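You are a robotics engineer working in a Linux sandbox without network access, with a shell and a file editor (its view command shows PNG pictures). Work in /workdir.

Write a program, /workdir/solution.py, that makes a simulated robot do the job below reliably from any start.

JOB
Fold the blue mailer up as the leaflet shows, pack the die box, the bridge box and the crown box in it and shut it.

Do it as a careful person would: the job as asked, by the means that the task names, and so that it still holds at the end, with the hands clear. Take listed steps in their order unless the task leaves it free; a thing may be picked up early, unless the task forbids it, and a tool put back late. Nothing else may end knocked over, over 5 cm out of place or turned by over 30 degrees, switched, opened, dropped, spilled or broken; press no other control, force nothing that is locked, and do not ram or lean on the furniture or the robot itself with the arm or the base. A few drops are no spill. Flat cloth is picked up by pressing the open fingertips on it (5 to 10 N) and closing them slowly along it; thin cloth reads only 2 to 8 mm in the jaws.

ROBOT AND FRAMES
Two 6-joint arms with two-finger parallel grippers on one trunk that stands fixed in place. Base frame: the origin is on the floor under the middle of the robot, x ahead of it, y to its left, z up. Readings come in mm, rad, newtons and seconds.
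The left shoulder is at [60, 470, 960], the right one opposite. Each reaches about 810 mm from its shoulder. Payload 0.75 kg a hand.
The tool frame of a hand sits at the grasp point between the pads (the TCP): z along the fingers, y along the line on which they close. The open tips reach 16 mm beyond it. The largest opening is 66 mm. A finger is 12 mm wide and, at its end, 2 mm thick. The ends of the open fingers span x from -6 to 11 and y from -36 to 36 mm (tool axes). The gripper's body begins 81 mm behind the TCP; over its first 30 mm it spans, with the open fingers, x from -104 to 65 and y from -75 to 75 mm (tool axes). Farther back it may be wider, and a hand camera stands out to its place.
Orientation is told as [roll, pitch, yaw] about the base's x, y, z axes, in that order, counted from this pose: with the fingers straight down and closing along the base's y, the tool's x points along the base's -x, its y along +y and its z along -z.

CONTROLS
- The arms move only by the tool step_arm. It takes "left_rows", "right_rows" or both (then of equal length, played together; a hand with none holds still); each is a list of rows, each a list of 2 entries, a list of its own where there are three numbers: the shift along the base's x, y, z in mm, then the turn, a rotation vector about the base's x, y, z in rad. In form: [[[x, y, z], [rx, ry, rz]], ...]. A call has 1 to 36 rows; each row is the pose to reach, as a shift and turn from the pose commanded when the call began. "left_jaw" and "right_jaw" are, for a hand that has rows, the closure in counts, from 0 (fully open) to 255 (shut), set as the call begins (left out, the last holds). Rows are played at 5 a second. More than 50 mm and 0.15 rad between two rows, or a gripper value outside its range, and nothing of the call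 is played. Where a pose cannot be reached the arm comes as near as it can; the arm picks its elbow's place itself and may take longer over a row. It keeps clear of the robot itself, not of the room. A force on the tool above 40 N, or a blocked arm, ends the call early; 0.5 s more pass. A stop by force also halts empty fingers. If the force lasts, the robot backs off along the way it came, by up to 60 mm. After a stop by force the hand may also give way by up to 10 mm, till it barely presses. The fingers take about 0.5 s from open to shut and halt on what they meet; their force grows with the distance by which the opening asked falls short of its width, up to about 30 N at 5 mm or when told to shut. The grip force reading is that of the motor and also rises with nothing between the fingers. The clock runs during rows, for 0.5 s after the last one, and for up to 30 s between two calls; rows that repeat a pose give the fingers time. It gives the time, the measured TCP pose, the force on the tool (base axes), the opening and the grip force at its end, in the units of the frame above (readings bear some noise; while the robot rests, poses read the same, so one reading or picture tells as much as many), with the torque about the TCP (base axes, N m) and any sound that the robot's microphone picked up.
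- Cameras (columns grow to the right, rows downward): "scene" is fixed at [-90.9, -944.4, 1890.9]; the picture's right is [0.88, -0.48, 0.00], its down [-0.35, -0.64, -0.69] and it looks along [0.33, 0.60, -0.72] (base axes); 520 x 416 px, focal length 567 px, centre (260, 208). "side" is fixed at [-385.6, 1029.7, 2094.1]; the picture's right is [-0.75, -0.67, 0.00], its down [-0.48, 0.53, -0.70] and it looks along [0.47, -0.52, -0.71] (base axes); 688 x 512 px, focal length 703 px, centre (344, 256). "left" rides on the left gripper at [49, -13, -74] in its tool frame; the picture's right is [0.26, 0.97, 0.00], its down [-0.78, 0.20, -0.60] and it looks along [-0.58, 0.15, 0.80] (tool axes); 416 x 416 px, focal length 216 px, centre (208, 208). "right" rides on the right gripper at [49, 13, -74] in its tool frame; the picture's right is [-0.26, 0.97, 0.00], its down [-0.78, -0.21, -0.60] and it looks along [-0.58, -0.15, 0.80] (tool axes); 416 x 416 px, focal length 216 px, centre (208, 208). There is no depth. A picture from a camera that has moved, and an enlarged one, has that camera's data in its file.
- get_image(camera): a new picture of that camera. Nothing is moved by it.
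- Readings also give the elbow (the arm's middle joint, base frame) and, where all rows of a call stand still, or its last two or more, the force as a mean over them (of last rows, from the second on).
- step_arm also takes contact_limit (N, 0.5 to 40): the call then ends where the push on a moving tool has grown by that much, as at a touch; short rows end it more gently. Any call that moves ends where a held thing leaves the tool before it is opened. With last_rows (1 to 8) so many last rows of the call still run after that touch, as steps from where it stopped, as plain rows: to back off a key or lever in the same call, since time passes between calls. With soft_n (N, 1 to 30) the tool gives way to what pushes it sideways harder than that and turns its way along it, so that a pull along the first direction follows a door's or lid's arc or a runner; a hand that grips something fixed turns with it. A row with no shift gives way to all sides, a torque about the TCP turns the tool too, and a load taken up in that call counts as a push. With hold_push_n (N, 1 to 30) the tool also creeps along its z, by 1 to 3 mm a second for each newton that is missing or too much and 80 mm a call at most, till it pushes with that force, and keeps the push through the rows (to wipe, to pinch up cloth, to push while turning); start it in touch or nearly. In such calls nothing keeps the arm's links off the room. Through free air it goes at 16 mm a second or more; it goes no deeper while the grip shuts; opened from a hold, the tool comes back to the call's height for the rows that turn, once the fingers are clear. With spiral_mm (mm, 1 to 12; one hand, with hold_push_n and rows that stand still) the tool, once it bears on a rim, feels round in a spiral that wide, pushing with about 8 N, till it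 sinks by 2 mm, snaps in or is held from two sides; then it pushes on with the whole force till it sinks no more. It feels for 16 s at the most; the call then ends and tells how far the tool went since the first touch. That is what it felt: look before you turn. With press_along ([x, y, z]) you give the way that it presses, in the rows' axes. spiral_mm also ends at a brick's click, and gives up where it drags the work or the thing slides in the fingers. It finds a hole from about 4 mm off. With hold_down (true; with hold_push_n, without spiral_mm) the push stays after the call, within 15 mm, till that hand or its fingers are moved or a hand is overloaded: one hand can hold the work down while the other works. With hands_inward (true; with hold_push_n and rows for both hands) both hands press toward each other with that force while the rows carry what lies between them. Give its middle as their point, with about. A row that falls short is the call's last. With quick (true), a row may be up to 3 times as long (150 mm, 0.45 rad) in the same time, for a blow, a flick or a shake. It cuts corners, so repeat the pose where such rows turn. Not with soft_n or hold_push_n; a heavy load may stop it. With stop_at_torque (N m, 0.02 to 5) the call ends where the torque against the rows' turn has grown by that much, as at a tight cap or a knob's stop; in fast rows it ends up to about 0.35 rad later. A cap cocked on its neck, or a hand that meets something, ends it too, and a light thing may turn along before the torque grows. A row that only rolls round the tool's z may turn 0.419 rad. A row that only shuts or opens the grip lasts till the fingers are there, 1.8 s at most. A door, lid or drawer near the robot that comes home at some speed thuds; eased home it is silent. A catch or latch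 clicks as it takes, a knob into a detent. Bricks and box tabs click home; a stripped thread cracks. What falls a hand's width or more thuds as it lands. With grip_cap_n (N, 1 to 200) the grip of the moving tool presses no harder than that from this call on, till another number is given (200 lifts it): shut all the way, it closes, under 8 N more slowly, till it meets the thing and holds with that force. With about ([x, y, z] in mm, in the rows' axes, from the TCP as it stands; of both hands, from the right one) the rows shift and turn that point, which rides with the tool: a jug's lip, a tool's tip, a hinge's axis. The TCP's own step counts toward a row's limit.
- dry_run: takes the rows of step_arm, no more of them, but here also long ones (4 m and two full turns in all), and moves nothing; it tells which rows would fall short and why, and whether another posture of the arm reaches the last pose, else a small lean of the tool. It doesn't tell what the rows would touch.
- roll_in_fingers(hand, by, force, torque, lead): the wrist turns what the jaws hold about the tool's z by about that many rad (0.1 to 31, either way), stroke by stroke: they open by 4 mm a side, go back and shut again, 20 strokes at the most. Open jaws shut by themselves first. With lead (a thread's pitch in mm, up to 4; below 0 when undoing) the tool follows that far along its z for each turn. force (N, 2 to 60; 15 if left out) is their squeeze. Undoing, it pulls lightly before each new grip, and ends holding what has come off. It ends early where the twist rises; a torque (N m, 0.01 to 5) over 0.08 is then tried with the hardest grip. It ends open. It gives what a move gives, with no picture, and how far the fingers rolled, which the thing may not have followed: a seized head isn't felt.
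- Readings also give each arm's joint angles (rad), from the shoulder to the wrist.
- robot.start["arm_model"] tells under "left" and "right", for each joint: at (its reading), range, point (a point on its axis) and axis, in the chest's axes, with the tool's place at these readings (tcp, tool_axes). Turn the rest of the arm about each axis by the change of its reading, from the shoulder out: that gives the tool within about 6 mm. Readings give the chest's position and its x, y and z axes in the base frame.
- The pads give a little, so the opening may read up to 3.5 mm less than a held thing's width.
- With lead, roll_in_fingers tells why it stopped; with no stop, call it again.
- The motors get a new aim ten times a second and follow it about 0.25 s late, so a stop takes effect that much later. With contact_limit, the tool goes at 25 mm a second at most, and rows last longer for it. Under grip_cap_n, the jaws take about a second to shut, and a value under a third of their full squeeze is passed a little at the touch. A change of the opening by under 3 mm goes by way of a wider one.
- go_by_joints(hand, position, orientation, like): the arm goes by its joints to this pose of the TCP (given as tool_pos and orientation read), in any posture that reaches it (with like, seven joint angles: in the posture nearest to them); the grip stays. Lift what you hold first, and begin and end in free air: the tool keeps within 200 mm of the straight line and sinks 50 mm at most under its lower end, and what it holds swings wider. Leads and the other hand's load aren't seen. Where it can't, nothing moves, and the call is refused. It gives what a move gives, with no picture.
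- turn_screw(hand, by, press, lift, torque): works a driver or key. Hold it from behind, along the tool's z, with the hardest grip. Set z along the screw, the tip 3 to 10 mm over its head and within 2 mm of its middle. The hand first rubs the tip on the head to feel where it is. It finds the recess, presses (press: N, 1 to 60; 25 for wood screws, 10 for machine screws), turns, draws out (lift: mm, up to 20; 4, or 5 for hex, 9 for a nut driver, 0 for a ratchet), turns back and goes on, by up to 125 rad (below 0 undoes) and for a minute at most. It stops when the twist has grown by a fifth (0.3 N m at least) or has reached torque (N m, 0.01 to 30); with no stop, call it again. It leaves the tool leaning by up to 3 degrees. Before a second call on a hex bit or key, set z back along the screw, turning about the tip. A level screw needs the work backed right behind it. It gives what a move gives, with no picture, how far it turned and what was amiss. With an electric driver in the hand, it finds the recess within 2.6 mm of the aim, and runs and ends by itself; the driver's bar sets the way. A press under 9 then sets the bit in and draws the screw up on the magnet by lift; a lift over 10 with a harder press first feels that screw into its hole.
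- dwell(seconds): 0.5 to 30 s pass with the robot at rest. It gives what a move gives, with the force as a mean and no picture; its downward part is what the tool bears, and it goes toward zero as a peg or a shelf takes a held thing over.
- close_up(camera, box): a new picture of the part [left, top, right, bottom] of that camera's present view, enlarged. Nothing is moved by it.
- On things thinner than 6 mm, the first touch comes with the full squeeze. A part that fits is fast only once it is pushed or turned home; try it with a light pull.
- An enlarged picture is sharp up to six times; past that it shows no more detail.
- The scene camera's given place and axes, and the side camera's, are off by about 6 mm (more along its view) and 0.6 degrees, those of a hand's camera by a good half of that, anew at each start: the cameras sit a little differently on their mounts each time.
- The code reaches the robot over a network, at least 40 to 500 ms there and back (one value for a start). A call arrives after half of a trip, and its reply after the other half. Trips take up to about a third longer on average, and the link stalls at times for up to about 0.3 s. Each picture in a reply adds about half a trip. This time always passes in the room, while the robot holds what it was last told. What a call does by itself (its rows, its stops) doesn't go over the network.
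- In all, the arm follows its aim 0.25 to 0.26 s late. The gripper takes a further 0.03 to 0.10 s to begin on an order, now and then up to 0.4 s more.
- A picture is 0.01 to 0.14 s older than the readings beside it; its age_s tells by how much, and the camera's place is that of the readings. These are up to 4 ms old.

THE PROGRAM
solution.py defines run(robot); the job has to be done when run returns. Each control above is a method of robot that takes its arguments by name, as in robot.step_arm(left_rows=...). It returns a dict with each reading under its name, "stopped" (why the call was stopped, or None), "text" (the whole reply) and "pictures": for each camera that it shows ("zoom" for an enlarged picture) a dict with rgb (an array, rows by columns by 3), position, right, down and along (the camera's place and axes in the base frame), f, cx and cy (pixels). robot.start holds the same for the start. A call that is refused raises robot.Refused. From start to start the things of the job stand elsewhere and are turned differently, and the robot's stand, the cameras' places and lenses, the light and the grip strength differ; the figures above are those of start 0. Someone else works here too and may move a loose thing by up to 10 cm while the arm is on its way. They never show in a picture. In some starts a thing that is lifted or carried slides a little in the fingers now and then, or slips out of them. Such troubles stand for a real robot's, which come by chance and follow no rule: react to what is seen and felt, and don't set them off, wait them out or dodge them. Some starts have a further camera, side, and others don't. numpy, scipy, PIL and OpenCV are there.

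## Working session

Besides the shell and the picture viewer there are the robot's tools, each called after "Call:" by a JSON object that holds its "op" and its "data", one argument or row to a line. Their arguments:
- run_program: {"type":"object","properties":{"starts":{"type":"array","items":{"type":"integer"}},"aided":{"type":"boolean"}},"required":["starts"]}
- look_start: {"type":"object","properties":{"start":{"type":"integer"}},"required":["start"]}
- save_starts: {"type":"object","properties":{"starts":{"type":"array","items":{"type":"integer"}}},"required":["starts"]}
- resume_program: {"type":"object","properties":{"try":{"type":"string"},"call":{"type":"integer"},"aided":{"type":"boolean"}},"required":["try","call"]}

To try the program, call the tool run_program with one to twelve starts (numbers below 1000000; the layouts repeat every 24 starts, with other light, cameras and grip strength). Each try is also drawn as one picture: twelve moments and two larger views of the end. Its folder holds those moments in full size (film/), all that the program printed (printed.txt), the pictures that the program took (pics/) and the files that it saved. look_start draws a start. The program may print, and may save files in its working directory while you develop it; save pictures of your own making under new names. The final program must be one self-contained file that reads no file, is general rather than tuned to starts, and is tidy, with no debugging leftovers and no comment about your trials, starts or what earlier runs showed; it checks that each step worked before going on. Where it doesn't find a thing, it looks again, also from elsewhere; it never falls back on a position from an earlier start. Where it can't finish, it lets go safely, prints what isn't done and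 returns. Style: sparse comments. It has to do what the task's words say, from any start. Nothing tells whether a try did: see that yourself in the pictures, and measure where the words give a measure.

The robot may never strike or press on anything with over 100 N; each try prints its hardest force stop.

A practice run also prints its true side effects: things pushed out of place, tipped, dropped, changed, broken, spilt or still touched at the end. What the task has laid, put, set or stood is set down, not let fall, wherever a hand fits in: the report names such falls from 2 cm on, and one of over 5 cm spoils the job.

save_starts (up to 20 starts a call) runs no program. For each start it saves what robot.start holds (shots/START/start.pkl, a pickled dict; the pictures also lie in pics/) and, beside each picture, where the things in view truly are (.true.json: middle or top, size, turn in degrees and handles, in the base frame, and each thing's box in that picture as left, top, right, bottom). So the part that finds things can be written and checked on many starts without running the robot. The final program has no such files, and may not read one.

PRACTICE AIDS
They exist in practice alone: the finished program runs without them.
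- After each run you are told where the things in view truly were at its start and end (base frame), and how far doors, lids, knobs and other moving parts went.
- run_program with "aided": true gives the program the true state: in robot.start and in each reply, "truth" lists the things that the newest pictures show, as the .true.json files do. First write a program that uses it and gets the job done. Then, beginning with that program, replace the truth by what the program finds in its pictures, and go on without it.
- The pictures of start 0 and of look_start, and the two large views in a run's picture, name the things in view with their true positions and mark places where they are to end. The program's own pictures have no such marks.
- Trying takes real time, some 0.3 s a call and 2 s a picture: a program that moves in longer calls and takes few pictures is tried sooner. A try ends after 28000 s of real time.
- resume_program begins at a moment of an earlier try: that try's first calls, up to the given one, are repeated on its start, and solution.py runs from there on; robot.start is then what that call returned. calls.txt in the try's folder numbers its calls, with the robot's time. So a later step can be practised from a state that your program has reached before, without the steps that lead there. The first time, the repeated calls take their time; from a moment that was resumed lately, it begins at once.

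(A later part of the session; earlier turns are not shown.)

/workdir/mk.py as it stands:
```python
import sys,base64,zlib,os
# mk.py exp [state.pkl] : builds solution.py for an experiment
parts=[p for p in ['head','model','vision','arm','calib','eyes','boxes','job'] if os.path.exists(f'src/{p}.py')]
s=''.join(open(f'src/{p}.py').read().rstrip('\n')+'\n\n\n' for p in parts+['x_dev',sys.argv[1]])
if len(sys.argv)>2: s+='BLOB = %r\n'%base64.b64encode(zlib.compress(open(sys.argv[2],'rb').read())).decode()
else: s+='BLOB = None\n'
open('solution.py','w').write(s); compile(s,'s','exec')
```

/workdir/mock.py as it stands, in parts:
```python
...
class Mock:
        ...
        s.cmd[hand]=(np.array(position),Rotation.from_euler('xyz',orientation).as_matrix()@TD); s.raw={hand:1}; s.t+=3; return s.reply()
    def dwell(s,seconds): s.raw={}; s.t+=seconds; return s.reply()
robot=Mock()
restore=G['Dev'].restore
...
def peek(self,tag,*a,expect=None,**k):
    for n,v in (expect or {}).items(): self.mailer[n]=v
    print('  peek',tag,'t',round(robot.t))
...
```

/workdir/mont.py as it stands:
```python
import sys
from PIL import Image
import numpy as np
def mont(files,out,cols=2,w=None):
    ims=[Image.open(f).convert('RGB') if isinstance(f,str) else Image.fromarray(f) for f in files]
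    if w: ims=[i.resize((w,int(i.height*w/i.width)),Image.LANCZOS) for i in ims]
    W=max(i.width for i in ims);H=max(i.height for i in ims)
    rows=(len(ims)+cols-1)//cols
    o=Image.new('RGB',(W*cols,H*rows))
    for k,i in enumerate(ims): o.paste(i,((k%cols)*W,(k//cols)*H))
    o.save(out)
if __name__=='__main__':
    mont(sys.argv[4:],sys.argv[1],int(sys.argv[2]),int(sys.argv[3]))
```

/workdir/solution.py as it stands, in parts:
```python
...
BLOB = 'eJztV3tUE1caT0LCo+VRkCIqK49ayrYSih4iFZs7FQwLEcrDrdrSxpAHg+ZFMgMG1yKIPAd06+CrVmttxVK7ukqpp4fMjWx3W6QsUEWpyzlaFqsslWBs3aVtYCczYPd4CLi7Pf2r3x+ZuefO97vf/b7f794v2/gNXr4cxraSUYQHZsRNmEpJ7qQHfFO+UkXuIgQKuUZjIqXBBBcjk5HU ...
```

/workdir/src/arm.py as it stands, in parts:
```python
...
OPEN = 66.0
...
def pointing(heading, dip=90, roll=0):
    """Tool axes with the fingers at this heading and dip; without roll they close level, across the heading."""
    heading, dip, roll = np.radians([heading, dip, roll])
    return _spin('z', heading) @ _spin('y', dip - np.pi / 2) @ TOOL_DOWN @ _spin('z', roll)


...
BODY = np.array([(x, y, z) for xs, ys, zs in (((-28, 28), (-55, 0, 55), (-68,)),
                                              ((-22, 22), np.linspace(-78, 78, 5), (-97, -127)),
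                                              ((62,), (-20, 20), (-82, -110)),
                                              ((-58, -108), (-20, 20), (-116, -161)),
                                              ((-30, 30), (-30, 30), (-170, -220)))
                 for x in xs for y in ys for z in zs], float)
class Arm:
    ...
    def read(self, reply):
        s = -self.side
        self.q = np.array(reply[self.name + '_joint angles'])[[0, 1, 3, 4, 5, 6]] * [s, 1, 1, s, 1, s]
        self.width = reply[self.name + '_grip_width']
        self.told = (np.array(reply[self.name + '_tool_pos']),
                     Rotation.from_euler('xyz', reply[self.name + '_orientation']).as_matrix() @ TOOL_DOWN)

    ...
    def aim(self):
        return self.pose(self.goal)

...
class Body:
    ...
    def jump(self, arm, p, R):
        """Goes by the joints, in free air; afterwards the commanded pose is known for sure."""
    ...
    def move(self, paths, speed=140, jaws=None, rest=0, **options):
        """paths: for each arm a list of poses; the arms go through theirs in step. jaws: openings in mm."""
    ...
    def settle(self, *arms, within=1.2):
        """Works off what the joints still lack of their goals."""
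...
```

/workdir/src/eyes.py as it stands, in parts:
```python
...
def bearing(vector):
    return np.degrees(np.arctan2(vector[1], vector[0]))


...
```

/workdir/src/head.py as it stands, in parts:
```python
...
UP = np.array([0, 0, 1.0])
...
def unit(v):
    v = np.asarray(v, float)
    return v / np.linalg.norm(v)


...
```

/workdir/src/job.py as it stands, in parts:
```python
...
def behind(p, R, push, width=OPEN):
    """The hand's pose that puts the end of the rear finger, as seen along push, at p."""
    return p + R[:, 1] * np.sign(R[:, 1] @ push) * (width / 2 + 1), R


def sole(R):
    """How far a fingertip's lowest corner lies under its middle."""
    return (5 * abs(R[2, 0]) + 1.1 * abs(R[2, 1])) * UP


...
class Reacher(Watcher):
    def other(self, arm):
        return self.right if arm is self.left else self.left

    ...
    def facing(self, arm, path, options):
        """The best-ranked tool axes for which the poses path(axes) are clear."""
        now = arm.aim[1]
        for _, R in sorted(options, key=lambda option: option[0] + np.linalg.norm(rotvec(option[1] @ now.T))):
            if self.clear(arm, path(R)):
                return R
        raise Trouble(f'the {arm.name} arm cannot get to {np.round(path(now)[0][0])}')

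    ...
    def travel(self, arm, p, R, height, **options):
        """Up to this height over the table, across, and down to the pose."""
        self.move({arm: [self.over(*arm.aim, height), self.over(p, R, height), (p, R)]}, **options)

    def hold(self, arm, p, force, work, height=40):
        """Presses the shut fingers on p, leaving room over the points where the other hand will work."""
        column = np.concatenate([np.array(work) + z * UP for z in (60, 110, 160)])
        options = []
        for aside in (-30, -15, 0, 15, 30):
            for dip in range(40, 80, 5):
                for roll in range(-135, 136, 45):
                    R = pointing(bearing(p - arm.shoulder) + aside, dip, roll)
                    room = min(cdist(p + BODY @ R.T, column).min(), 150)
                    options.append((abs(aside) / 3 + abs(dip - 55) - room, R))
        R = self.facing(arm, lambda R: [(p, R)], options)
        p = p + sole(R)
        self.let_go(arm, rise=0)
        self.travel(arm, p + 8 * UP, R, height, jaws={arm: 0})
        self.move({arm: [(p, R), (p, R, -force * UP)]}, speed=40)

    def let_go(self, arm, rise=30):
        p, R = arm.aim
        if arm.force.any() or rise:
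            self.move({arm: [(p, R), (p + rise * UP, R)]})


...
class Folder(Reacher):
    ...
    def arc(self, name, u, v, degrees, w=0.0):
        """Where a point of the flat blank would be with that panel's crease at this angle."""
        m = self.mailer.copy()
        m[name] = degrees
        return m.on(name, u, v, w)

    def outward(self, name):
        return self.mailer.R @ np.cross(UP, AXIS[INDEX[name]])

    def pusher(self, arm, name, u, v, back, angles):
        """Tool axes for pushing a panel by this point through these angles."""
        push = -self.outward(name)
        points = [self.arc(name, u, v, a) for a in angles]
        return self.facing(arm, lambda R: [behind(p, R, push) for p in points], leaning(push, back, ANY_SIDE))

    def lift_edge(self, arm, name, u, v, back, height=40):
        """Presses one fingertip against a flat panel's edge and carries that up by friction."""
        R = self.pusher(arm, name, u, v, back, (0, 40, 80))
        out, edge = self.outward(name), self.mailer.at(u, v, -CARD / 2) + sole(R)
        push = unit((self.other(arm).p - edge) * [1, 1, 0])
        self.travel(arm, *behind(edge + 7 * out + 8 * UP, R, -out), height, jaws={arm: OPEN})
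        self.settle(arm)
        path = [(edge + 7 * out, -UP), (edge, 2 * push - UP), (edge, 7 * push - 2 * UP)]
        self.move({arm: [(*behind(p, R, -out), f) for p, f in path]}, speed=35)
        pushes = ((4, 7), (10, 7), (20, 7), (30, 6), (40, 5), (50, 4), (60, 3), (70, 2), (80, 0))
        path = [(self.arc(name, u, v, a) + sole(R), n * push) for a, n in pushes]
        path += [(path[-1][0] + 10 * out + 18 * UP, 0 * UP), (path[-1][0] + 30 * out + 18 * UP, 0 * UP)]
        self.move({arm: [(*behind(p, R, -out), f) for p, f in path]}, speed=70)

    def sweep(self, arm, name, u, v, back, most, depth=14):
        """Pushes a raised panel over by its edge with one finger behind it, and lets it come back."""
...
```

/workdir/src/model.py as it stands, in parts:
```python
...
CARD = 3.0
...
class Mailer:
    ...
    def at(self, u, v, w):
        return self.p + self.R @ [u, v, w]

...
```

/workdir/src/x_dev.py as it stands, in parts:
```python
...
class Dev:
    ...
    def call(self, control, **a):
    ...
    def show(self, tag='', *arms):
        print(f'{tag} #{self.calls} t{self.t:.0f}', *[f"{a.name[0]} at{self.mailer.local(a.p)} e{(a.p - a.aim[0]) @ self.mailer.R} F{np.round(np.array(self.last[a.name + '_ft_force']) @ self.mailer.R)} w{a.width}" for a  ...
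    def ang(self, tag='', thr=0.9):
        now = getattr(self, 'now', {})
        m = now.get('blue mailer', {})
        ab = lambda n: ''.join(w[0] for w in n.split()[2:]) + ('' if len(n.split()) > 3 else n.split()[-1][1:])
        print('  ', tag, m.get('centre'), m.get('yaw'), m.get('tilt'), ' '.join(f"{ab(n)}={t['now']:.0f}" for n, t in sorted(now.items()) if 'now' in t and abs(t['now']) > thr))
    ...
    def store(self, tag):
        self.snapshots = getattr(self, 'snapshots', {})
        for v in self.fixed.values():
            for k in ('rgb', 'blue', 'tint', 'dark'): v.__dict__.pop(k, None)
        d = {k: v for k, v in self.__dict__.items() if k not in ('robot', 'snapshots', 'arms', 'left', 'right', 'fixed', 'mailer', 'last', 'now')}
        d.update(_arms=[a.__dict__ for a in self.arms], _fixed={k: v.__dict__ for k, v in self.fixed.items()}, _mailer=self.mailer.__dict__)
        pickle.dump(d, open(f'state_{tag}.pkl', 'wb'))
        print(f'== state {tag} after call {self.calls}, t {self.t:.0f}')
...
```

Call:
{"op": "resume_program", "data": {
  "try": "017_start22",
  "call": 24,
  "aided": true
}}

```text
start 22: the program ran to its end; ended at 103 s after 27 calls; force stops 0; side effects: case mailer right side is still touched; picture: runs/023_start22/film.png
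truly, at the start (base frame, mm): blue mailer middle [374.0, 163.0, 741.0], turned -80.0 degrees; die box middle [587.0, -188.0, 755.0], turned -87.0 degrees; blue mailer inside top [378.0, 164.0, 743.0], turned -80.0 degrees; bridge box middle [502.0, -183.0, 754.0], turned -94.0 degrees; crown box middle [422.0, -178.0, 754.0], turned -100.0 degrees; blue mailer front wall middle [286.0, 148.0, 741.0], turned to 0.0 degrees (shut 90.0, open 0.0); blue mailer right front ear middle [306.0, 40.0, 741.0], turned to -0.0 degrees (shut 90.0, open 0.0); blue mailer right outer wall middle [395.0, 44.0, 741.0], turned to -0.0 degrees (shut 90.0, open 0.0); blue mailer right wall top middle [401.0, 9.0, 741.0], turned to 0.0 degrees (shut 90.0, open 0.0); blue mailer back wall middle [461.0, 179.0, 741.0], turned to 0.0 degrees (shut 90.0, open 0.0); blue mailer left front ear middle [268.0, 256.0, 741.0], turned to -0.0 degrees (shut 90.0, open 0.0); blue mailer right back ear middle [479.0, 70.0, 741.0], turned to 0.0 degrees (shut 90.0, open 0.0); blue mailer left outer wall middle [353.0, 282.0, 741.0], turned to -0.0 degrees (shut 90.0, open 0.0); blue mailer right inner wall middle [407.0, -26.0, 741.0], turned to 0.0 degrees (shut 90.0, open 0.0); blue mailer left wall top middle [346.0, 318.0, 741.0], turned to 0.0 degrees (shut 90.0, open 0.0); blue mailer left back ear middle [441.0, 287.0, 741.0], turned to 0.0 degrees (shut 90.0, open 0.0)
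truly, at the end (base frame, mm): blue mailer middle [386.0, 161.0, 742.0], turned -84.0 degrees; die box middle [587.0, -188.0, 755.0], turned -87.0 degrees; blue mailer inside top [390.0, 161.0, 743.0], turned -84.0 degrees; bridge box middle [502.0, -183.0, 754.0], turned -94.0 degrees; blue mailer right wall top middle [403.0, 5.0, 741.0], turned to 1.6 degrees (shut 90.0, open 0.0); blue mailer right outer wall middle [399.0, 41.0, 741.0], turned to -0.2 degrees (shut 90.0, open 0.0); blue mailer right inner wall middle [407.0, -30.0, 742.0], turned to -0.0 degrees (shut 90.0, open 0.0); blue mailer right back ear middle [485.0, 61.0, 742.0], turned to 0.2 degrees (shut 90.0, open 0.0); blue mailer right front ear middle [311.0, 42.0, 742.0], turned to 0.0 degrees (shut 90.0, open 0.0); blue mailer front wall middle [298.0, 151.0, 742.0], turned to 1.2 degrees (shut 90.0, open 0.0); blue mailer right lid wing middle [573.0, 80.0, 742.0], turned to 0.1 degrees (shut 90.0, open 0.0); blue mailer back wall middle [475.0, 171.0, 741.0], turned to 0.1 degrees (shut 90.0, open 0.0); blue mailer left front ear middle [287.0, 261.0, 742.0], turned to -0.0 degrees (shut 90.0, open 0.0); blue mailer lid middle [561.0, 180.0, 742.0], turned to -0.0 degrees (shut 90.0, open 0.0); dispatch board middle [507.0, -183.0, 742.0], turned -93.0 degrees; blue mailer left outer wall middle [373.0, 281.0, 742.0], turned to -0.0 degrees (shut 90.0, open 0.0)
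truly, parts that move: blue mailer front wall turns from 90 (shut) to 0 (open) degrees: 0 at the start, -0.1 to 1.2 on the way, 1.2 at the end; blue mailer right front ear turns from 90 (shut) to 0 (open) degrees: -0 at the start, -0 to -0 on the way, 0 at the end; blue mailer right outer wall turns from 90 (shut) to 0 (open) degrees: -0 at the start, -0.2 to -0 on the way, -0.2 at the end; blue mailer right wall top turns from 90 (shut) to 0 (open) degrees: 0 at the start, 0 to 1.6 on the way, 1.6 at the end; blue mailer back wall turns from 90 (shut) to 0 (open) degrees: 0 at the start, 0 to 0.1 on the way, 0.1 at the end; blue mailer left front ear turns from 90 (shut) to 0 (open) degrees: -0 at the start, -0 to -0 on the way, -0 at the end; blue mailer right back ear turns from 90 (shut) to 0 (open) degrees: 0 at the start, 0 to 0.2 on the way, 0.2 at the end; blue mailer left outer wall turns from 90 (shut) to 0 (open) degrees: -0 at the start, -0 to -0 on the way, -0 at the end
   0 [374.0, 163.0, 741.0] -80.0 0 
     right z[0.17, 0.55, -0.82] x[ 1.  -0.3 -0. ]
hold #28 t62 r at[  48.2 -146.3    1.8] e[ 0.2 -0.3 -0.4] F[ 6.  6. 22.] w0.0
     left z[-0.0, -0.34, -0.94] x[-1.  0.  0.]
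   earlift [373.0, 158.0, 742.0] -80.0 0 lbe=27 rwt=2
     left z[0.0, -0.34, -0.94] x[-1.  0. -0.]
   earswept [373.0, 158.0, 742.0] -80.0 0 lbe=86 rwt=2
     left z[0.0, -0.17, -0.98] x[-0.  -1.   0.2]
   lifted [386.0, 161.0, 742.0] -84.0 0 fw=1 rwt=2
== state lifted after call 51, t 100
```

```bash
cd /workdir; ls runs/023_start22; tail -12 runs/023_start22/calls.txt | cut -c1-200; python mont.py pics/m1.png 1 1400 runs/023_start22/z01*.png runs/023_start22/z02*.png
```

```text
calls.txt
film
film.png
pics
printed.txt
solution.py
state_lifted.pkl
v00_earlift.pkl
v01_earswept.pkl
v02_lifted.pkl
z00_earlift.png
z01_earswept.png
z02_lifted.png
40 86.3 s step_arm
41 86.7 s close_up
42 87.3 s close_up
43 88.0 s get_image
44 88.6 s get_image
45 94.5 s step_arm
46 96.7 s step_arm
47 100.3 s step_arm
48 100.7 s close_up
49 101.3 s close_up
50 101.9 s get_image
51 102.6 s get_image
```

View /workdir/pics/m1.png

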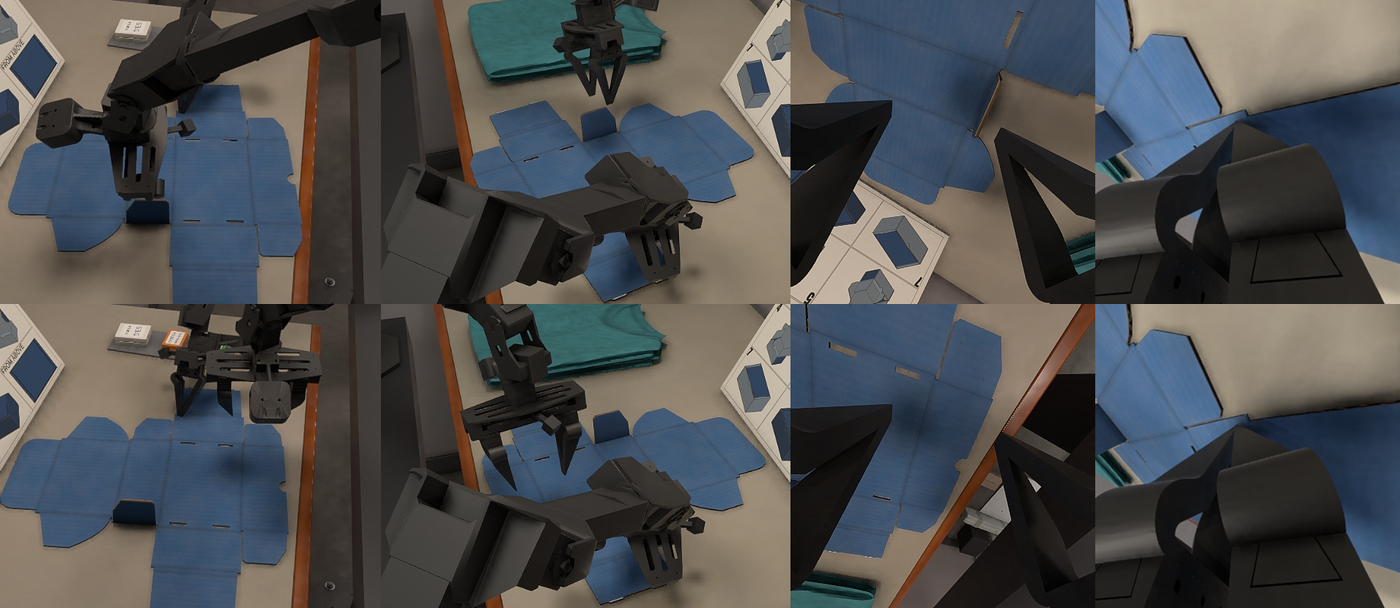

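```bash
cd /workdir; python - <<'E'
s=open('/workdir/src/job.py').read()
a=s.index("    def hold("); b=s.index("    def let_go(")
s=s[:a]+'''    def hold(self, arm, p, force, work, height=40, width=40):
        """Presses both fingertips on p, leaving room over the points where the other hand will work."""
        column = np.concatenate([np.array(work) + z * UP for z in (60, 110, 160)])
        options = []
        for aside in (-30, -15, 0, 15, 30):
            for dip in range(40, 90, 5):
                R = pointing(bearing(p - arm.shoulder) + aside, dip)
                room = min(cdist(p + BODY @ R.T, column).min(), 110)
                options.append((abs(aside) / 3 + abs(dip - 55) - room, R))
        R = self.facing(arm, lambda R: [(p, R)], options)
        p = p + sole(R)
        self.let_go(arm, rise=0)
        self.travel(arm, p + 8 * UP, R, height, jaws={arm: width})
        self.move({arm: [(p, R), (p, R, -force * UP)]}, speed=40)

'''+s[b:]
s=s.replace('''        pushes = ((4, 7)''','''        give = (arm.p - arm.aim[0]) @ out * out
        self.show('in', arm)
        pushes = ((4, 7)''')
s=s.replace("(self.arc(name, u, v, a) + sole(R), n * push)","(self.arc(name, u, v, a) + sole(R) + give * (give @ out < 0), n * push)")
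open('/workdir/src/job.py','w').write(s)
E
cat > src/e7.py <<'E'
class X(Dev, Folder): pass
def run(robot):
    b = X.__new__(X).restore(robot, BLOB)
    m = b.mailer; L, Rr = b.arms; b.peek('0', hands=[], save=False)
    b.hold(Rr, m.at(25, -115, 1.5), 22, [m.at(-10, -40, 0)]); b.show('hold', Rr)
    b.lift_edge(L, 'front', -121.5, -72, (0,), 70); b.peek('lifted', expect={'front': 35})
    b.store('lifted')
    if m['front'] < 18: return
    b.hold(Rr, m.at(15, -192, 1.5), 22, [m.at(0, -70, 0)]); b.show('hold', Rr)
    b.sweep(L, 'front', -121.5, -45, (0,), 174); b.peek('rest')
    b.store('front')
E
python mk.py e7 runs/023_start22/state_lifted.pkl; python mock.py 2>&1 | grep -v '^  File\|^    [a-z~^G]'
```

```text
  peek 0 t 0
     right z[0.14, 0.69, -0.71] x[-0.1 -0.7 -0.7]
   MOCK call 53 hands 16 apart
hold #54 t9 r at[  25. -115.    5.] e[0. 0. 0.] F[0. 0. 0.] w40.0
     left z[0.0, -0.5, -0.87] x[-0.  -0.9  0.5]
in #56 t13 l at[-87.5 -72.    1. ] e[0. 0. 0.] F[0. 0. 0.] w66.0
  peek lifted t 16
     right z[0.36, 0.61, -0.71] x[-0.4 -0.6 -0.7]
   MOCK call 58 right body on table 737
   MOCK call 58 right body near ('inner', -1)
hold #60 t23 r at[  15. -192.    5.] e[0. 0. 0.] F[0. 0. 0.] w40.0
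     left z[0.0, -0.0, -1.0] x[-0. -1.  0.]
  peek rest t 32
```

```bash
cd /workdir; sed -i "s/    b.hold(Rr, m.at(25, -115/    b.move({L: [(m.at(-20, 60, 150), L.aim[1])]}); b.hold(Rr, m.at(25, -115/; s/    b.hold(Rr, m.at(15, -192/    b.move({L: [(m.at(-20, 60, 150), L.aim[1])]}); b.hold(Rr, m.at(15, -192/" src/e7.py; python mk.py e7 runs/023_start22/state_lifted.pkl; python mock.py 2>&1 | grep MOCK
```

```text
   MOCK call 60 right body on table 737
   MOCK call 60 right body near ('inner', -1)
```

Call:
{"op": "resume_program", "data": {
  "try": "023_start22",
  "call": 51,
  "aided": true
}}

```text
start 22: the program ran to its end; ended at 128 s after 15 calls; force stops 0; side effects: case mailer right side is still touched; picture: runs/024_start22/film.png
truly, at the start (base frame, mm): blue mailer middle [374.0, 163.0, 741.0], turned -80.0 degrees; die box middle [587.0, -188.0, 755.0], turned -87.0 degrees; blue mailer inside top [378.0, 164.0, 743.0], turned -80.0 degrees; bridge box middle [502.0, -183.0, 754.0], turned -94.0 degrees; crown box middle [422.0, -178.0, 754.0], turned -100.0 degrees; blue mailer front wall middle [286.0, 148.0, 741.0], turned to 0.0 degrees (shut 90.0, open 0.0); blue mailer right front ear middle [306.0, 40.0, 741.0], turned to -0.0 degrees (shut 90.0, open 0.0); blue mailer right outer wall middle [395.0, 44.0, 741.0], turned to -0.0 degrees (shut 90.0, open 0.0); blue mailer right wall top middle [401.0, 9.0, 741.0], turned to 0.0 degrees (shut 90.0, open 0.0); blue mailer back wall middle [461.0, 179.0, 741.0], turned to 0.0 degrees (shut 90.0, open 0.0); blue mailer left front ear middle [268.0, 256.0, 741.0], turned to -0.0 degrees (shut 90.0, open 0.0); blue mailer right back ear middle [479.0, 70.0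, 741.0], turned to 0.0 degrees (shut 90.0, open 0.0); blue mailer left outer wall middle [353.0, 282.0, 741.0], turned to -0.0 degrees (shut 90.0, open 0.0); blue mailer right inner wall middle [407.0, -26.0, 741.0], turned to 0.0 degrees (shut 90.0, open 0.0); blue mailer left wall top middle [346.0, 318.0, 741.0], turned to 0.0 degrees (shut 90.0, open 0.0); blue mailer left back ear middle [441.0, 287.0, 741.0], turned to 0.0 degrees (shut 90.0, open 0.0)
truly, at the end (base frame, mm): blue mailer middle [389.0, 156.0, 742.0], turned -86.0 degrees; die box middle [587.0, -188.0, 755.0], turned -87.0 degrees; blue mailer inside top [393.0, 156.0, 743.0], turned -86.0 degrees; bridge box middle [502.0, -183.0, 754.0], turned -94.0 degrees; crown box middle [422.0, -178.0, 754.0], turned -100.0 degrees; blue mailer right outer wall middle [398.0, 35.0, 741.0], turned to -0.0 degrees (shut 90.0, open 0.0); blue mailer right wall top middle [401.0, 0.0, 741.0], turned to 1.0 degrees (shut 90.0, open 0.0); blue mailer right back ear middle [484.0, 53.0, 742.0], turned to 0.2 degrees (shut 90.0, open 0.0); blue mailer right inner wall middle [403.0, -35.0, 742.0], turned to -0.0 degrees (shut 90.0, open 0.0); blue mailer right front ear middle [310.0, 40.0, 742.0], turned to 0.1 degrees (shut 90.0, open 0.0); blue mailer front wall middle [300.0, 149.0, 742.0], turned to 0.0 degrees (shut 90.0, open 0.0); blue mailer back wall middle [477.0, 163.0, 742.0], turned to 0.0 degrees (shut 90.0, open 0.0); blue mailer right lid wing middle [573.0, 69.0, 742.0], turned to 0.2 degrees (shut 90.0, open 0.0); blue mailer lid middle [565.0, 170.0, 742.0], turned to -0.0 degrees (shut 90.0, open 0.0); blue mailer left front ear middle [293.0, 259.0, 742.0], turned to -0.0 degrees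 (shut 90.0, open 0.0); blue mailer left outer wall middle [379.0, 277.0, 742.0], turned to -0.0 degrees (shut 90.0, open 0.0)
truly, parts that move: blue mailer front wall turns from 90 (shut) to 0 (open) degrees: 0 at the start, -0.1 to 0.2 on the way, 0 at the end; blue mailer right front ear turns from 90 (shut) to 0 (open) degrees: -0 at the start, -0 to 0.1 on the way, 0.1 at the end; blue mailer right outer wall turns from 90 (shut) to 0 (open) degrees: -0 at the start, -0.2 to -0 on the way, -0 at the end; blue mailer right wall top turns from 90 (shut) to 0 (open) degrees: 0 at the start, 0 to 1.7 on the way, 1 at the end; blue mailer back wall turns from 90 (shut) to 0 (open) degrees: 0 at the start, 0 to 0.1 on the way, 0 at the end; blue mailer left front ear turns from 90 (shut) to 0 (open) degrees: -0 at the start, -0 to -0 on the way, -0 at the end; blue mailer right back ear turns from 90 (shut) to 0 (open) degrees: 0 at the start, 0 to 0.2 on the way, 0.2 at the end; blue mailer left outer wall turns from 90 (shut) to 0 (open) degrees: -0 at the start, -0 to -0 on the way, -0 at the end
   0 [385.0, 161.0, 742.0] -83.0 0 rwt=2
     right z[0.14, 0.69, -0.71] x[-0.1 -0.7 -0.7]
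hold #57 t114 r at[  25.2 -113.8    6.1] e[0.2 1.2 1. ] F[ 0.  2. 24.] w39.4
     left z[0.0, -0.5, -0.87] x[-0.  -0.9  0.5]
in #61 t122 l at[-89.1 -75.4   3.4] e[-1.6 -3.4  2.4] F[-16.   6.   9.] w66.1
   lifted [389.0, 156.0, 742.0] -86.0 0 rwt=1
== state lifted after call 66, t 125
```

```bash
cd /workdir; sed -i "s/-72, (0,), 70/-72, (8,), 70/; s/-45, (0,), 174/-45, (8,), 174/" src/e7.py; python mk.py e7 runs/023_start22/state_lifted.pkl; python mock.py 2>&1 | grep -v '^  File\|^    [a-z~^G]'
```

```text
  peek 0 t 0
     right z[0.14, 0.69, -0.71] x[-0.1 -0.7 -0.7]
hold #55 t11 r at[  25. -115.    5.] e[0. 0. 0.] F[0. 0. 0.] w40.0
     left z[0.13, -0.34, -0.93] x[-0.  -0.9  0.3]
in #57 t16 l at[-87.8 -72.    5.1] e[0. 0. 0.] F[0. 0. 0.] w66.0
  peek lifted t 19
     right z[0.36, 0.61, -0.71] x[-0.4 -0.6 -0.7]
   MOCK call 60 right body on table 737
   MOCK call 60 right body near ('inner', -1)
hold #62 t28 r at[  15. -192.    5.] e[0. 0. 0.] F[0. 0. 0.] w40.0
     left z[0.14, -0.0, -0.99] x[-0. -1.  0.]
  peek rest t 37
```

Call:
{"op": "resume_program", "data": {
  "try": "023_start22",
  "call": 51,
  "aided": true
}}

```text
start 22: the program ran to its end; ended at 129 s after 16 calls; force stops 0; side effects: case mailer right side is still touched; picture: runs/025_start22/film.png
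truly, at the start (base frame, mm): blue mailer middle [374.0, 163.0, 741.0], turned -80.0 degrees; die box middle [587.0, -188.0, 755.0], turned -87.0 degrees; blue mailer inside top [378.0, 164.0, 743.0], turned -80.0 degrees; bridge box middle [502.0, -183.0, 754.0], turned -94.0 degrees; crown box middle [422.0, -178.0, 754.0], turned -100.0 degrees; blue mailer front wall middle [286.0, 148.0, 741.0], turned to 0.0 degrees (shut 90.0, open 0.0); blue mailer right front ear middle [306.0, 40.0, 741.0], turned to -0.0 degrees (shut 90.0, open 0.0); blue mailer right outer wall middle [395.0, 44.0, 741.0], turned to -0.0 degrees (shut 90.0, open 0.0); blue mailer right wall top middle [401.0, 9.0, 741.0], turned to 0.0 degrees (shut 90.0, open 0.0); blue mailer back wall middle [461.0, 179.0, 741.0], turned to 0.0 degrees (shut 90.0, open 0.0); blue mailer left front ear middle [268.0, 256.0, 741.0], turned to -0.0 degrees (shut 90.0, open 0.0); blue mailer right back ear middle [479.0, 70.0, 741.0], turned to 0.0 degrees (shut 90.0, open 0.0); blue mailer left outer wall middle [353.0, 282.0, 741.0], turned to -0.0 degrees (shut 90.0, open 0.0); blue mailer right inner wall middle [407.0, -26.0, 741.0], turned to 0.0 degrees (shut 90.0, open 0.0); blue mailer left wall top middle [346.0, 318.0, 741.0], turned to 0.0 degrees (shut 90.0, open 0.0); blue mailer left back ear middle [441.0, 287.0, 741.0], turned to 0.0 degrees (shut 90.0, open 0.0)
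truly, at the end (base frame, mm): blue mailer middle [396.0, 154.0, 742.0], turned -88.0 degrees; die box middle [587.0, -188.0, 755.0], turned -87.0 degrees; blue mailer inside top [400.0, 155.0, 743.0], turned -88.0 degrees; bridge box middle [502.0, -183.0, 754.0], turned -94.0 degrees; crown box middle [422.0, -178.0, 754.0], turned -100.0 degrees; blue mailer right outer wall middle [401.0, 34.0, 741.0], turned to -0.0 degrees (shut 90.0, open 0.0); blue mailer right wall top middle [403.0, -2.0, 741.0], turned to 1.1 degrees (shut 90.0, open 0.0); blue mailer right back ear middle [489.0, 48.0, 742.0], turned to 0.3 degrees (shut 90.0, open 0.0); blue mailer right inner wall middle [404.0, -38.0, 742.0], turned to -0.0 degrees (shut 90.0, open 0.0); blue mailer right front ear middle [314.0, 41.0, 746.0], turned to 0.0 degrees (shut 90.0, open 0.0); blue mailer front wall middle [308.0, 151.0, 747.0], turned to 8.9 degrees (shut 90.0, open 0.0); blue mailer back wall middle [485.0, 158.0, 742.0], turned to 0.0 degrees (shut 90.0, open 0.0); blue mailer right lid wing middle [577.0, 61.0, 742.0], turned to 0.2 degrees (shut 90.0, open 0.0); blue mailer lid middle [573.0, 162.0, 742.0], turned to -0.0 degrees (shut 90.0, open 0.0); blue mailer left front ear middle [305.0, 261.0, 746.0], turned to -0.0 degrees (shut 90.0, open 0.0); blue mailer left back ear middle [480.0, 245.0, 767.0], turned to 85.4 degrees (shut 90.0, open 0.0)
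truly, parts that move: blue mailer front wall turns from 90 (shut) to 0 (open) degrees: 0 at the start, 0 to 8.9 on the way, 8.9 at the end; blue mailer right front ear turns from 90 (shut) to 0 (open) degrees: -0 at the start, -0 to -0 on the way, 0 at the end; blue mailer right outer wall turns from 90 (shut) to 0 (open) degrees: -0 at the start, -0.2 to -0 on the way, -0 at the end; blue mailer right wall top turns from 90 (shut) to 0 (open) degrees: 0 at the start, 0 to 1.7 on the way, 1.1 at the end; blue mailer back wall turns from 90 (shut) to 0 (open) degrees: 0 at the start, 0 to 0.1 on the way, 0 at the end; blue mailer left front ear turns from 90 (shut) to 0 (open) degrees: -0 at the start, -0 to -0 on the way, -0 at the end; blue mailer right back ear turns from 90 (shut) to 0 (open) degrees: 0 at the start, 0 to 0.3 on the way, 0.3 at the end; blue mailer left outer wall turns from 90 (shut) to 0 (open) degrees: -0 at the start, -0 to -0 on the way, -0 at the end
   0 [385.0, 161.0, 742.0] -83.0 0 rwt=2
     right z[0.14, 0.69, -0.71] x[-0.1 -0.7 -0.7]
hold #57 t114 r at[  24.8 -113.4    6.2] e[-0.2  1.6  1.2] F[-1.  3. 23.] w39.4
     left z[0.13, -0.34, -0.93] x[-0.  -0.9  0.3]
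in #62 t123 l at[-91.  -74.4   5. ] e[-3.2 -2.4 -0.1] F[-17.   8.   8.] w66.1
   lifted [396.0, 154.0, 742.0] -88.0 0 fw=9 lbe=85 rwt=1
== state lifted after call 67, t 126
```

```bash
cd /workdir; cat > src/e8.py <<'E'
class X(Dev, Folder):
    def quick(self, tag, arm):
        self.call('get_image', camera=arm.name); self.show(tag, arm); self.ang('     ')
    def lift2(self, arm, name, u, v, back, height=70, n=3):
        R = self.pusher(arm, name, u, v, back, (0, 40, 80))
        out, edge = self.outward(name), self.mailer.at(u, v, -CARD / 2) + sole(R)
        push = unit((self.other(arm).p - edge) * [1, 1, 0])
        self.travel(arm, *behind(edge + 7 * out + 8 * UP, R, -out), height, jaws={arm: OPEN})
        self.settle(arm)
        self.move({arm: [(*behind(p, R, -out), f) for p, f in [(edge + 7 * out, -UP), (edge, -UP)]]}, speed=35); self.quick('touch', arm)
        o = dict(hold_push_n=n, press_along=push.tolist())
        self.move({arm: [(*behind(edge, R, -out), -UP)]}, rest=4, **o); self.quick('in', arm); print(self.last['text'][-300:])
        for angles in ((4, 8), (15, 25), (35, 45), (55, 65)):
            self.move({arm: [behind(self.arc(name, u, v, a) + sole(R), R, -out) for a in angles]}, speed=25, **o); self.quick(str(angles[-1]), arm)
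        p, R = arm.aim
        self.move({arm: [(p + 25 * out + 20 * UP, R), (p + 25 * out + 50 * UP, R)]}); self.quick('off', arm)
        self.jump(arm, self.mailer.at(-20, 60, 150), R)
def run(robot):
    b = X.__new__(X).restore(robot, BLOB)
    m = b.mailer; L, Rr = b.arms; b.peek('0', hands=[], save=False)
    b.move({L: [(m.at(-20, 60, 150), L.aim[1])]}); b.hold(Rr, m.at(25, -115, 1.5), 26, [m.at(-10, -40, 0)]); b.show('hold', Rr)
    b.peek('0', hands=[], save=False)
    b.lift2(L, 'front', -121.5, -72, (8,)); b.peek('lifted', expect={'front': 35})
    b.store('lifted')
    if m['front'] < 18: return
    b.hold(Rr, m.at(15, -192, 1.5), 22, [m.at(0, -70, 0)]); b.show('hold', Rr)
    b.sweep(L, 'front', -121.5, -45, (8,), 174); b.peek('rest')
    b.store('front')
E
sed -i "s/^    def dwell/    def get_image(s,camera): return {}\n    def dwell/" mock.py
python mk.py e8 runs/023_start22/state_lifted.pkl; python mock.py 2>&1 | grep  'MOCK\|rror\|Trou'
```

```text
   MOCK call 72 right body on table 730
   MOCK call 72 right body near ('inner', -1)
```

Call:
{"op": "resume_program", "data": {
  "try": "023_start22",
  "call": 51,
  "aided": true
}}

```text
start 22: the program ran to its end; ended at 143 s after 31 calls; force stops 0; side effects: case mailer right side is still touched; picture: runs/026_start22/film.png
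truly, at the start (base frame, mm): blue mailer middle [374.0, 163.0, 741.0], turned -80.0 degrees; die box middle [587.0, -188.0, 755.0], turned -87.0 degrees; blue mailer inside top [378.0, 164.0, 743.0], turned -80.0 degrees; bridge box middle [502.0, -183.0, 754.0], turned -94.0 degrees; crown box middle [422.0, -178.0, 754.0], turned -100.0 degrees; blue mailer front wall middle [286.0, 148.0, 741.0], turned to 0.0 degrees (shut 90.0, open 0.0); blue mailer right front ear middle [306.0, 40.0, 741.0], turned to -0.0 degrees (shut 90.0, open 0.0); blue mailer right outer wall middle [395.0, 44.0, 741.0], turned to -0.0 degrees (shut 90.0, open 0.0); blue mailer right wall top middle [401.0, 9.0, 741.0], turned to 0.0 degrees (shut 90.0, open 0.0); blue mailer back wall middle [461.0, 179.0, 741.0], turned to 0.0 degrees (shut 90.0, open 0.0); blue mailer left front ear middle [268.0, 256.0, 741.0], turned to -0.0 degrees (shut 90.0, open 0.0); blue mailer right back ear middle [479.0, 70.0, 741.0], turned to 0.0 degrees (shut 90.0, open 0.0); blue mailer left outer wall middle [353.0, 282.0, 741.0], turned to -0.0 degrees (shut 90.0, open 0.0); blue mailer right inner wall middle [407.0, -26.0, 741.0], turned to 0.0 degrees (shut 90.0, open 0.0); blue mailer left wall top middle [346.0, 318.0, 741.0], turned to 0.0 degrees (shut 90.0, open 0.0); blue mailer left back ear middle [441.0, 287.0, 741.0], turned to 0.0 degrees (shut 90.0, open 0.0)
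truly, at the end (base frame, mm): blue mailer middle [385.0, 157.0, 742.0], turned -84.0 degrees; die box middle [587.0, -188.0, 755.0], turned -87.0 degrees; blue mailer inside top [389.0, 158.0, 743.0], turned -84.0 degrees; bridge box middle [502.0, -183.0, 754.0], turned -94.0 degrees; crown box middle [422.0, -178.0, 754.0], turned -100.0 degrees; blue mailer right outer wall middle [397.0, 37.0, 741.0], turned to 0.0 degrees (shut 90.0, open 0.0); blue mailer right wall top middle [401.0, 1.0, 741.0], turned to 0.9 degrees (shut 90.0, open 0.0); blue mailer right back ear middle [483.0, 56.0, 742.0], turned to 0.2 degrees (shut 90.0, open 0.0); blue mailer right inner wall middle [404.0, -34.0, 742.0], turned to -0.0 degrees (shut 90.0, open 0.0); blue mailer right front ear middle [309.0, 39.0, 742.0], turned to 0.1 degrees (shut 90.0, open 0.0); blue mailer back wall middle [474.0, 166.0, 742.0], turned to 0.0 degrees (shut 90.0, open 0.0); blue mailer right lid wing middle [571.0, 74.0, 742.0], turned to 0.2 degrees (shut 90.0, open 0.0); blue mailer left outer wall middle [373.0, 278.0, 742.0], turned to -0.0 degrees (shut 90.0, open 0.0); blue mailer front wall middle [297.0, 148.0, 742.0], turned to 1.3 degrees (shut 90.0, open 0.0); blue mailer left front ear middle [287.0, 258.0, 742.0], turned to -0.0 degrees (shut 90.0, open 0.0); blue mailer left back ear middle [464.0, 252.0, 767.0], turned to 85.4 degrees (shut 90.0, open 0.0)
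truly, parts that move: blue mailer front wall turns from 90 (shut) to 0 (open) degrees: 0 at the start, 0 to 1.3 on the way, 1.3 at the end; blue mailer right front ear turns from 90 (shut) to 0 (open) degrees: -0 at the start, -0 to 0.1 on the way, 0.1 at the end; blue mailer right outer wall turns from 90 (shut) to 0 (open) degrees: -0 at the start, -0.2 to -0 on the way, 0 at the end; blue mailer right wall top turns from 90 (shut) to 0 (open) degrees: 0 at the start, 0 to 1.7 on the way, 0.9 at the end; blue mailer back wall turns from 90 (shut) to 0 (open) degrees: 0 at the start, 0 to 0.1 on the way, 0 at the end; blue mailer left front ear turns from 90 (shut) to 0 (open) degrees: -0 at the start, -0 to -0 on the way, -0 at the end; blue mailer right back ear turns from 90 (shut) to 0 (open) degrees: 0 at the start, 0 to 0.2 on the way, 0.2 at the end; blue mailer left outer wall turns from 90 (shut) to 0 (open) degrees: -0 at the start, -0 to -0 on the way, -0 at the end
   0 [385.0, 161.0, 742.0] -83.0 0 rwt=2
     right z[0.14, 0.69, -0.71] x[-0.1 -0.7 -0.7]
hold #57 t114 r at[  24.2 -113.4    5.7] e[-0.8  1.6  0.6] F[ 2.  5. 26.] w38.8
   0 [386.0, 158.0, 742.0] -84.0 0 lbe=85 rwt=1
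     left z[0.13, -0.34, -0.93] x[-0.  -0.9  0.3]
touch #65 t123 l at[-93.4 -71.1   4.3] e[-5.6  0.9 -0.8] F[-8.  8.  8.] w66.1
         [385.0, 157.0, 742.0] -84.0 0 rwt=1
in #67 t126 l at[-91.9 -72.6   5. ] e[-4.1 -0.6 -0.1] F[-7.  7.  8.] w66.1
         [385.0, 157.0, 742.0] -84.0 0 rwt=1
ht_grasp_force: 0.1
right_joint angles: [0.831, 0.927, 0.0, 1.299, 1.026, 0.489, -1.6]
right_elbow: [244.7, -264.8, 1092.6]
left joints allow a turn about the tool's z of: [5.411, -0.698]
chest position: [-0.4, 0.2, 960.1]
chest axes: [[1.0, 0.0, 0.0004], [0.0, 1.0, -0.0001], [-0.0004, 0.0001, 1.0]]
8 #69 t128 l at[-84.2 -72.8  16.2] e[ 3.  -0.8  0.5] F[-0. -1. -6.] w66.1
         [385.0, 157.0, 742.0] -84.0 0 fw=1 rwt=1
25 #71 t130 l at[-65.8 -76.5  34. ] e[16.  -4.5 -0.1] F[-2. -0. -5.] w66.1
         [385.0, 157.0, 742.0] -84.0 0 fw=1 rwt=1
45 #73 t133 l at[-36.4 -81.7  54.6] e[32.4 -9.7  2.1] F[-1.  2. -2.] w66.1
         [385.0, 157.0, 742.0] -84.0 0 fw=1 lbe=85
65 #75 t136 l at[ -0.  -87.5  73.9] e[ 50.3 -15.5   8.4] F[-6.  8.  2.] w66.1
         [385.0, 157.0, 742.0] -84.0 0 fw=1 lbe=85
off #77 t138 l at[-26.5 -85.3 111.8] e[ 48.8 -13.3  -3.7] F[ 0.  0. -6.] w66.1
         [385.0, 157.0, 742.0] -84.0 0 fw=1 lbe=85
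   lifted [385.0, 157.0, 742.0] -84.0 0 fw=1 lbe=85
== state lifted after call 82, t 140
```

```bash
cd /workdir; ls runs/026_start22/pics | grep png | head -30; python - <<'E'
import cv2,glob,numpy as np
fs=sorted(glob.glob('/workdir/runs/026_start22/pics/*left*.png'))[:3]
print(fs)
ims=[cv2.imread(f) for f in fs]
cv2.imwrite('/workdir/pics/m1.png',np.hstack([cv2.resize(np.clip(i*1.4,0,255).astype('u1'),None,fx=1.1,fy=1.1) for i in ims]))
E
```

```text
069_right.png
070_zoom.png
071_zoom.png
078_zoom.png
079_zoom.png
086_left.png
088_left.png
091_left.png
093_left.png
095_left.png
098_left.png
100_left.png
102_zoom.png
103_zoom.png
104_left.png
105_right.png
['/workdir/runs/026_start22/pics/086_left.png', '/workdir/runs/026_start22/pics/088_left.png', '/workdir/runs/026_start22/pics/091_left.png']
```

View /workdir/pics/m1.png

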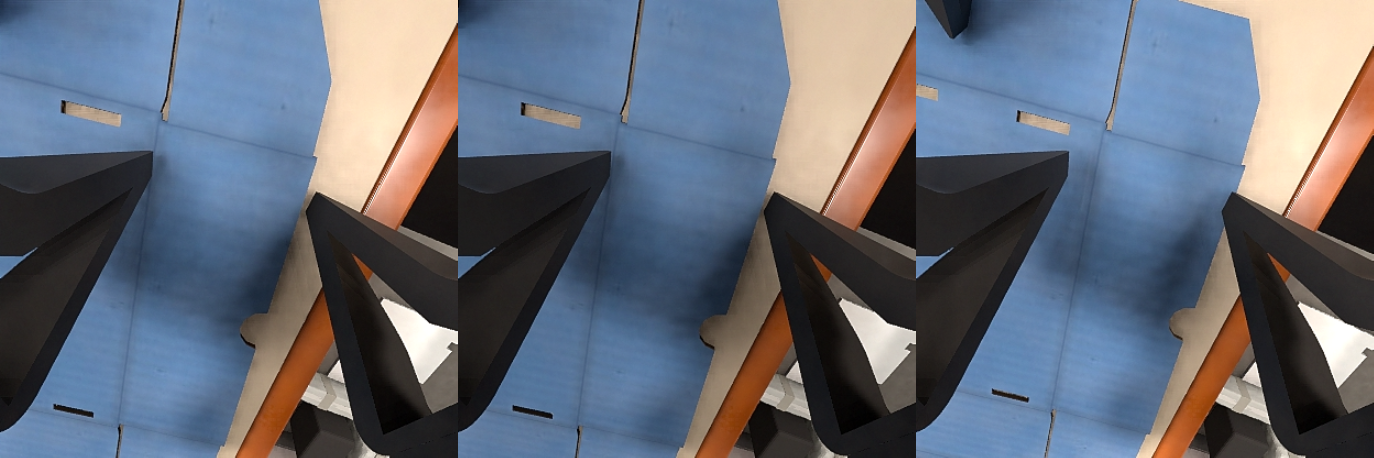

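```bash
cd /workdir; cat > src/e8.py <<'E'
class X(Dev, Folder):
    def quick(self, tag, arm):
        self.call('get_image', camera=arm.name); self.show(tag, arm); self.ang('     ')
    def lift2(self, arm, name, u, v, back, height=70, n=7):
        R = self.pusher(arm, name, u, v, back, (0, 40, 80))
        out, edge = self.outward(name), self.mailer.at(u, v, -CARD / 2) + sole(R)
        push = unit((self.other(arm).p - edge) * [1, 1, 0])
        self.travel(arm, *behind(edge + 6 * out + 8 * UP, R, -out), height, jaws={arm: OPEN})
        self.settle(arm)
        self.move({arm: [behind(edge + 6 * out - 2 * UP, R, -out)]}, speed=30); self.quick('touch', arm)
        up = ((arm.p - arm.aim[0])[2] - 2) * UP
        low = edge + up + 0.7 * UP
        self.move({arm: [(*behind(p, R, -out), f * push) for p, f in ((low + 5 * out, 0), (low, 1), (low, 4), (low, n))]}, speed=30); self.quick('in', arm)
        for pushes in (((10, n), (22, n)), ((35, n), (48, 5)), ((60, 3), (70, 2), (80, 0))):
            self.move({arm: [(*behind(self.arc(name, u, v, a) + sole(R), R, -out), f * push) for a, f in pushes]}, speed=80); self.quick(str(pushes[-1]), arm)
        p, R = arm.aim
        self.move({arm: [(p + 10 * out + 18 * UP, R), (p + 25 * out + 30 * UP, R)]}); self.quick('off', arm)
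def run(robot):
    b = X.__new__(X).restore(robot, BLOB)
    m = b.mailer; L, Rr = b.arms; b.peek('0', hands=[], save=False)
    b.move({L: [(m.at(-20, 60, 150), L.aim[1])]}); b.hold(Rr, m.at(25, -115, 1.5), 26, [m.at(-10, -40, 0)]); b.show('hold', Rr)
    b.peek('0', hands=[], save=False)
    b.lift2(L, 'front', -121.5, -72, (8,)); b.peek('lifted', expect={'front': 35})
    b.store('lifted')
    if m['front'] < 18: return
    b.move({L: [(m.at(-20, 60, 150), L.aim[1])]}); b.hold(Rr, m.at(15, -192, 1.5), 22, [m.at(0, -70, 0)]); b.show('hold', Rr)
    b.sweep(L, 'front', -121.5, -45, (8,), 174); b.peek('rest')
    b.store('front')
E
python mk.py e8 runs/023_start22/state_lifted.pkl; python mock.py 2>&1 | grep  'MOCK\|rror\|Trou'
```

```text
   MOCK call 70 right body on table 730
   MOCK call 70 right body near ('inner', -1)
```

Call:
{"op": "resume_program", "data": {
  "try": "023_start22",
  "call": 51,
  "aided": true
}}

```text
start 22: the program ran to its end; ended at 136 s after 28 calls; force stops 0; side effects: case mailer right side is still touched; picture: runs/027_start22/film.png
truly, at the start (base frame, mm): blue mailer middle [374.0, 163.0, 741.0], turned -80.0 degrees; die box middle [587.0, -188.0, 755.0], turned -87.0 degrees; blue mailer inside top [378.0, 164.0, 743.0], turned -80.0 degrees; bridge box middle [502.0, -183.0, 754.0], turned -94.0 degrees; crown box middle [422.0, -178.0, 754.0], turned -100.0 degrees; blue mailer front wall middle [286.0, 148.0, 741.0], turned to 0.0 degrees (shut 90.0, open 0.0); blue mailer right front ear middle [306.0, 40.0, 741.0], turned to -0.0 degrees (shut 90.0, open 0.0); blue mailer right outer wall middle [395.0, 44.0, 741.0], turned to -0.0 degrees (shut 90.0, open 0.0); blue mailer right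 wall top middle [401.0, 9.0, 741.0], turned to 0.0 degrees (shut 90.0, open 0.0); blue mailer back wall middle [461.0, 179.0, 741.0], turned to 0.0 degrees (shut 90.0, open 0.0); blue mailer left front ear middle [268.0, 256.0, 741.0], turned to -0.0 degrees (shut 90.0, open 0.0); blue mailer right back ear middle [479.0, 70.0, 741.0], turned to 0.0 degrees (shut 90.0, open 0.0); blue mailer left outer wall middle [353.0, 282.0, 741.0], turned to -0.0 degrees (shut 90.0, open 0.0); blue mailer right inner wall middle [407.0, -26.0, 741.0], turned to 0.0 degrees (shut 90.0, open 0.0); blue mailer left wall top middle [346.0, 318.0, 741.0], turned to 0.0 degrees (shut 90.0, open 0.0); blue mailer left back ear middle [441.0, 287.0, 741.0], turned to 0.0 degrees (shut 90.0, open 0.0)
truly, at the end (base frame, mm): blue mailer middle [391.0, 156.0, 742.0], turned -86.0 degrees; die box middle [587.0, -188.0, 755.0], turned -87.0 degrees; blue mailer inside top [395.0, 156.0, 743.0], turned -86.0 degrees; bridge box middle [502.0, -183.0, 754.0], turned -94.0 degrees; crown box middle [422.0, -178.0, 754.0], turned -100.0 degrees; blue mailer right outer wall middle [399.0, 35.0, 741.0], turned to 0.0 degrees (shut 90.0, open 0.0); blue mailer right wall top middle [401.0, -1.0, 741.0], turned to 1.1 degrees (shut 90.0, open 0.0); blue mailer right back ear middle [486.0, 52.0, 742.0], turned to 0.4 degrees (shut 90.0, open 0.0); blue mailer right inner wall middle [404.0, -36.0, 742.0], turned to -0.0 degrees (shut 90.0, open 0.0); blue mailer right front ear middle [311.0, 40.0, 743.0], turned to 0.1 degrees (shut 90.0, open 0.0); blue mailer front wall middle [302.0, 149.0, 743.0], turned to 2.8 degrees (shut 90.0, open 0.0); blue mailer back wall middle [480.0, 162.0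, 742.0], turned to 0.0 degrees (shut 90.0, open 0.0); blue mailer right lid wing middle [574.0, 67.0, 742.0], turned to 0.3 degrees (shut 90.0, open 0.0); blue mailer lid middle [567.0, 168.0, 742.0], turned to -0.0 degrees (shut 90.0, open 0.0); blue mailer left front ear middle [296.0, 259.0, 743.0], turned to -0.0 degrees (shut 90.0, open 0.0); blue mailer left back ear middle [472.0, 248.0, 767.0], turned to 85.4 degrees (shut 90.0, open 0.0)
truly, parts that move: blue mailer front wall turns from 90 (shut) to 0 (open) degrees: 0 at the start, 0 to 19.8 on the way, 2.8 at the end; blue mailer right front ear turns from 90 (shut) to 0 (open) degrees: -0 at the start, -0 to 0.1 on the way, 0.1 at the end; blue mailer right outer wall turns from 90 (shut) to 0 (open) degrees: -0 at the start, -0.2 to 0.4 on the way, 0 at the end; blue mailer right wall top turns from 90 (shut) to 0 (open) degrees: 0 at the start, 0 to 1.7 on the way, 1.1 at the end; blue mailer back wall turns from 90 (shut) to 0 (open) degrees: 0 at the start, 0 to 0.1 on the way, 0 at the end; blue mailer left front ear turns from 90 (shut) to 0 (open) degrees: -0 at the start, -0 to -0 on the way, -0 at the end; blue mailer right back ear turns from 90 (shut) to 0 (open) degrees: 0 at the start, 0 to 0.4 on the way, 0.4 at the end; blue mailer left outer wall turns from 90 (shut) to 0 (open) degrees: -0 at the start, -0 to -0 on the way, -0 at the end
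   0 [385.0, 161.0, 742.0] -83.0 0 rwt=2
     right z[0.14, 0.69, -0.71] x[-0.1 -0.7 -0.7]
hold #57 t114 r at[  24.5 -114.2    5.6] e[-0.5  0.8  0.6] F[ 5.  7. 27.] w39.0
   0 [384.0, 158.0, 742.0] -84.0 0 lbe=85 rwt=1
     left z[0.13, -0.34, -0.93] x[-0.  -0.9  0.3]
touch #65 t123 l at[-91.5 -72.8   5.8] e[ 2.4 -0.8  2.7] F[-2.  2.  7.] w66.1
         [384.0, 158.0, 742.0] -84.0 0 rwt=1
in #67 t125 l at[-88.3 -72.1   5.4] e[-0.4 -0.1 -1.1] F[-15.   8.   5.] w66.1
         [386.0, 157.0, 741.0] -85.0 0 rwt=1
(22, 7) #69 t127 l at[-81.4 -70.8  27.4] e[ 1.7  1.2 -3.5] F[-12.   4.  -7.] w66.1
         [391.0, 156.0, 742.0] -86.0 0 fw=3 rwt=1
(48, 5) #71 t129 l at[-44.6 -66.1  59.3] e[21.7  5.9  4.4] F[-2. -0. -6.] w66.1
         [391.0, 156.0, 742.0] -86.0 0 fw=3 rwt=1
(80, 0) #73 t131 l at[-34.4 -71.2  70.4] e[-0.3  0.8 -0.2] F[-5.  6.  2.] w66.1
         [391.0, 156.0, 742.0] -86.0 0 fw=3 lbe=85 rwt=1
off #75 t133 l at[-58.8 -73.2 101.1] e[ 0.3 -1.2  0.5] F[ 6. -8. -3.] w66.1
         [391.0, 156.0, 742.0] -86.0 0 fw=3 lbe=85 rwt=1
   lifted [391.0, 156.0, 742.0] -86.0 0 fw=3 lbe=85 rwt=1
== state lifted after call 79, t 133
```

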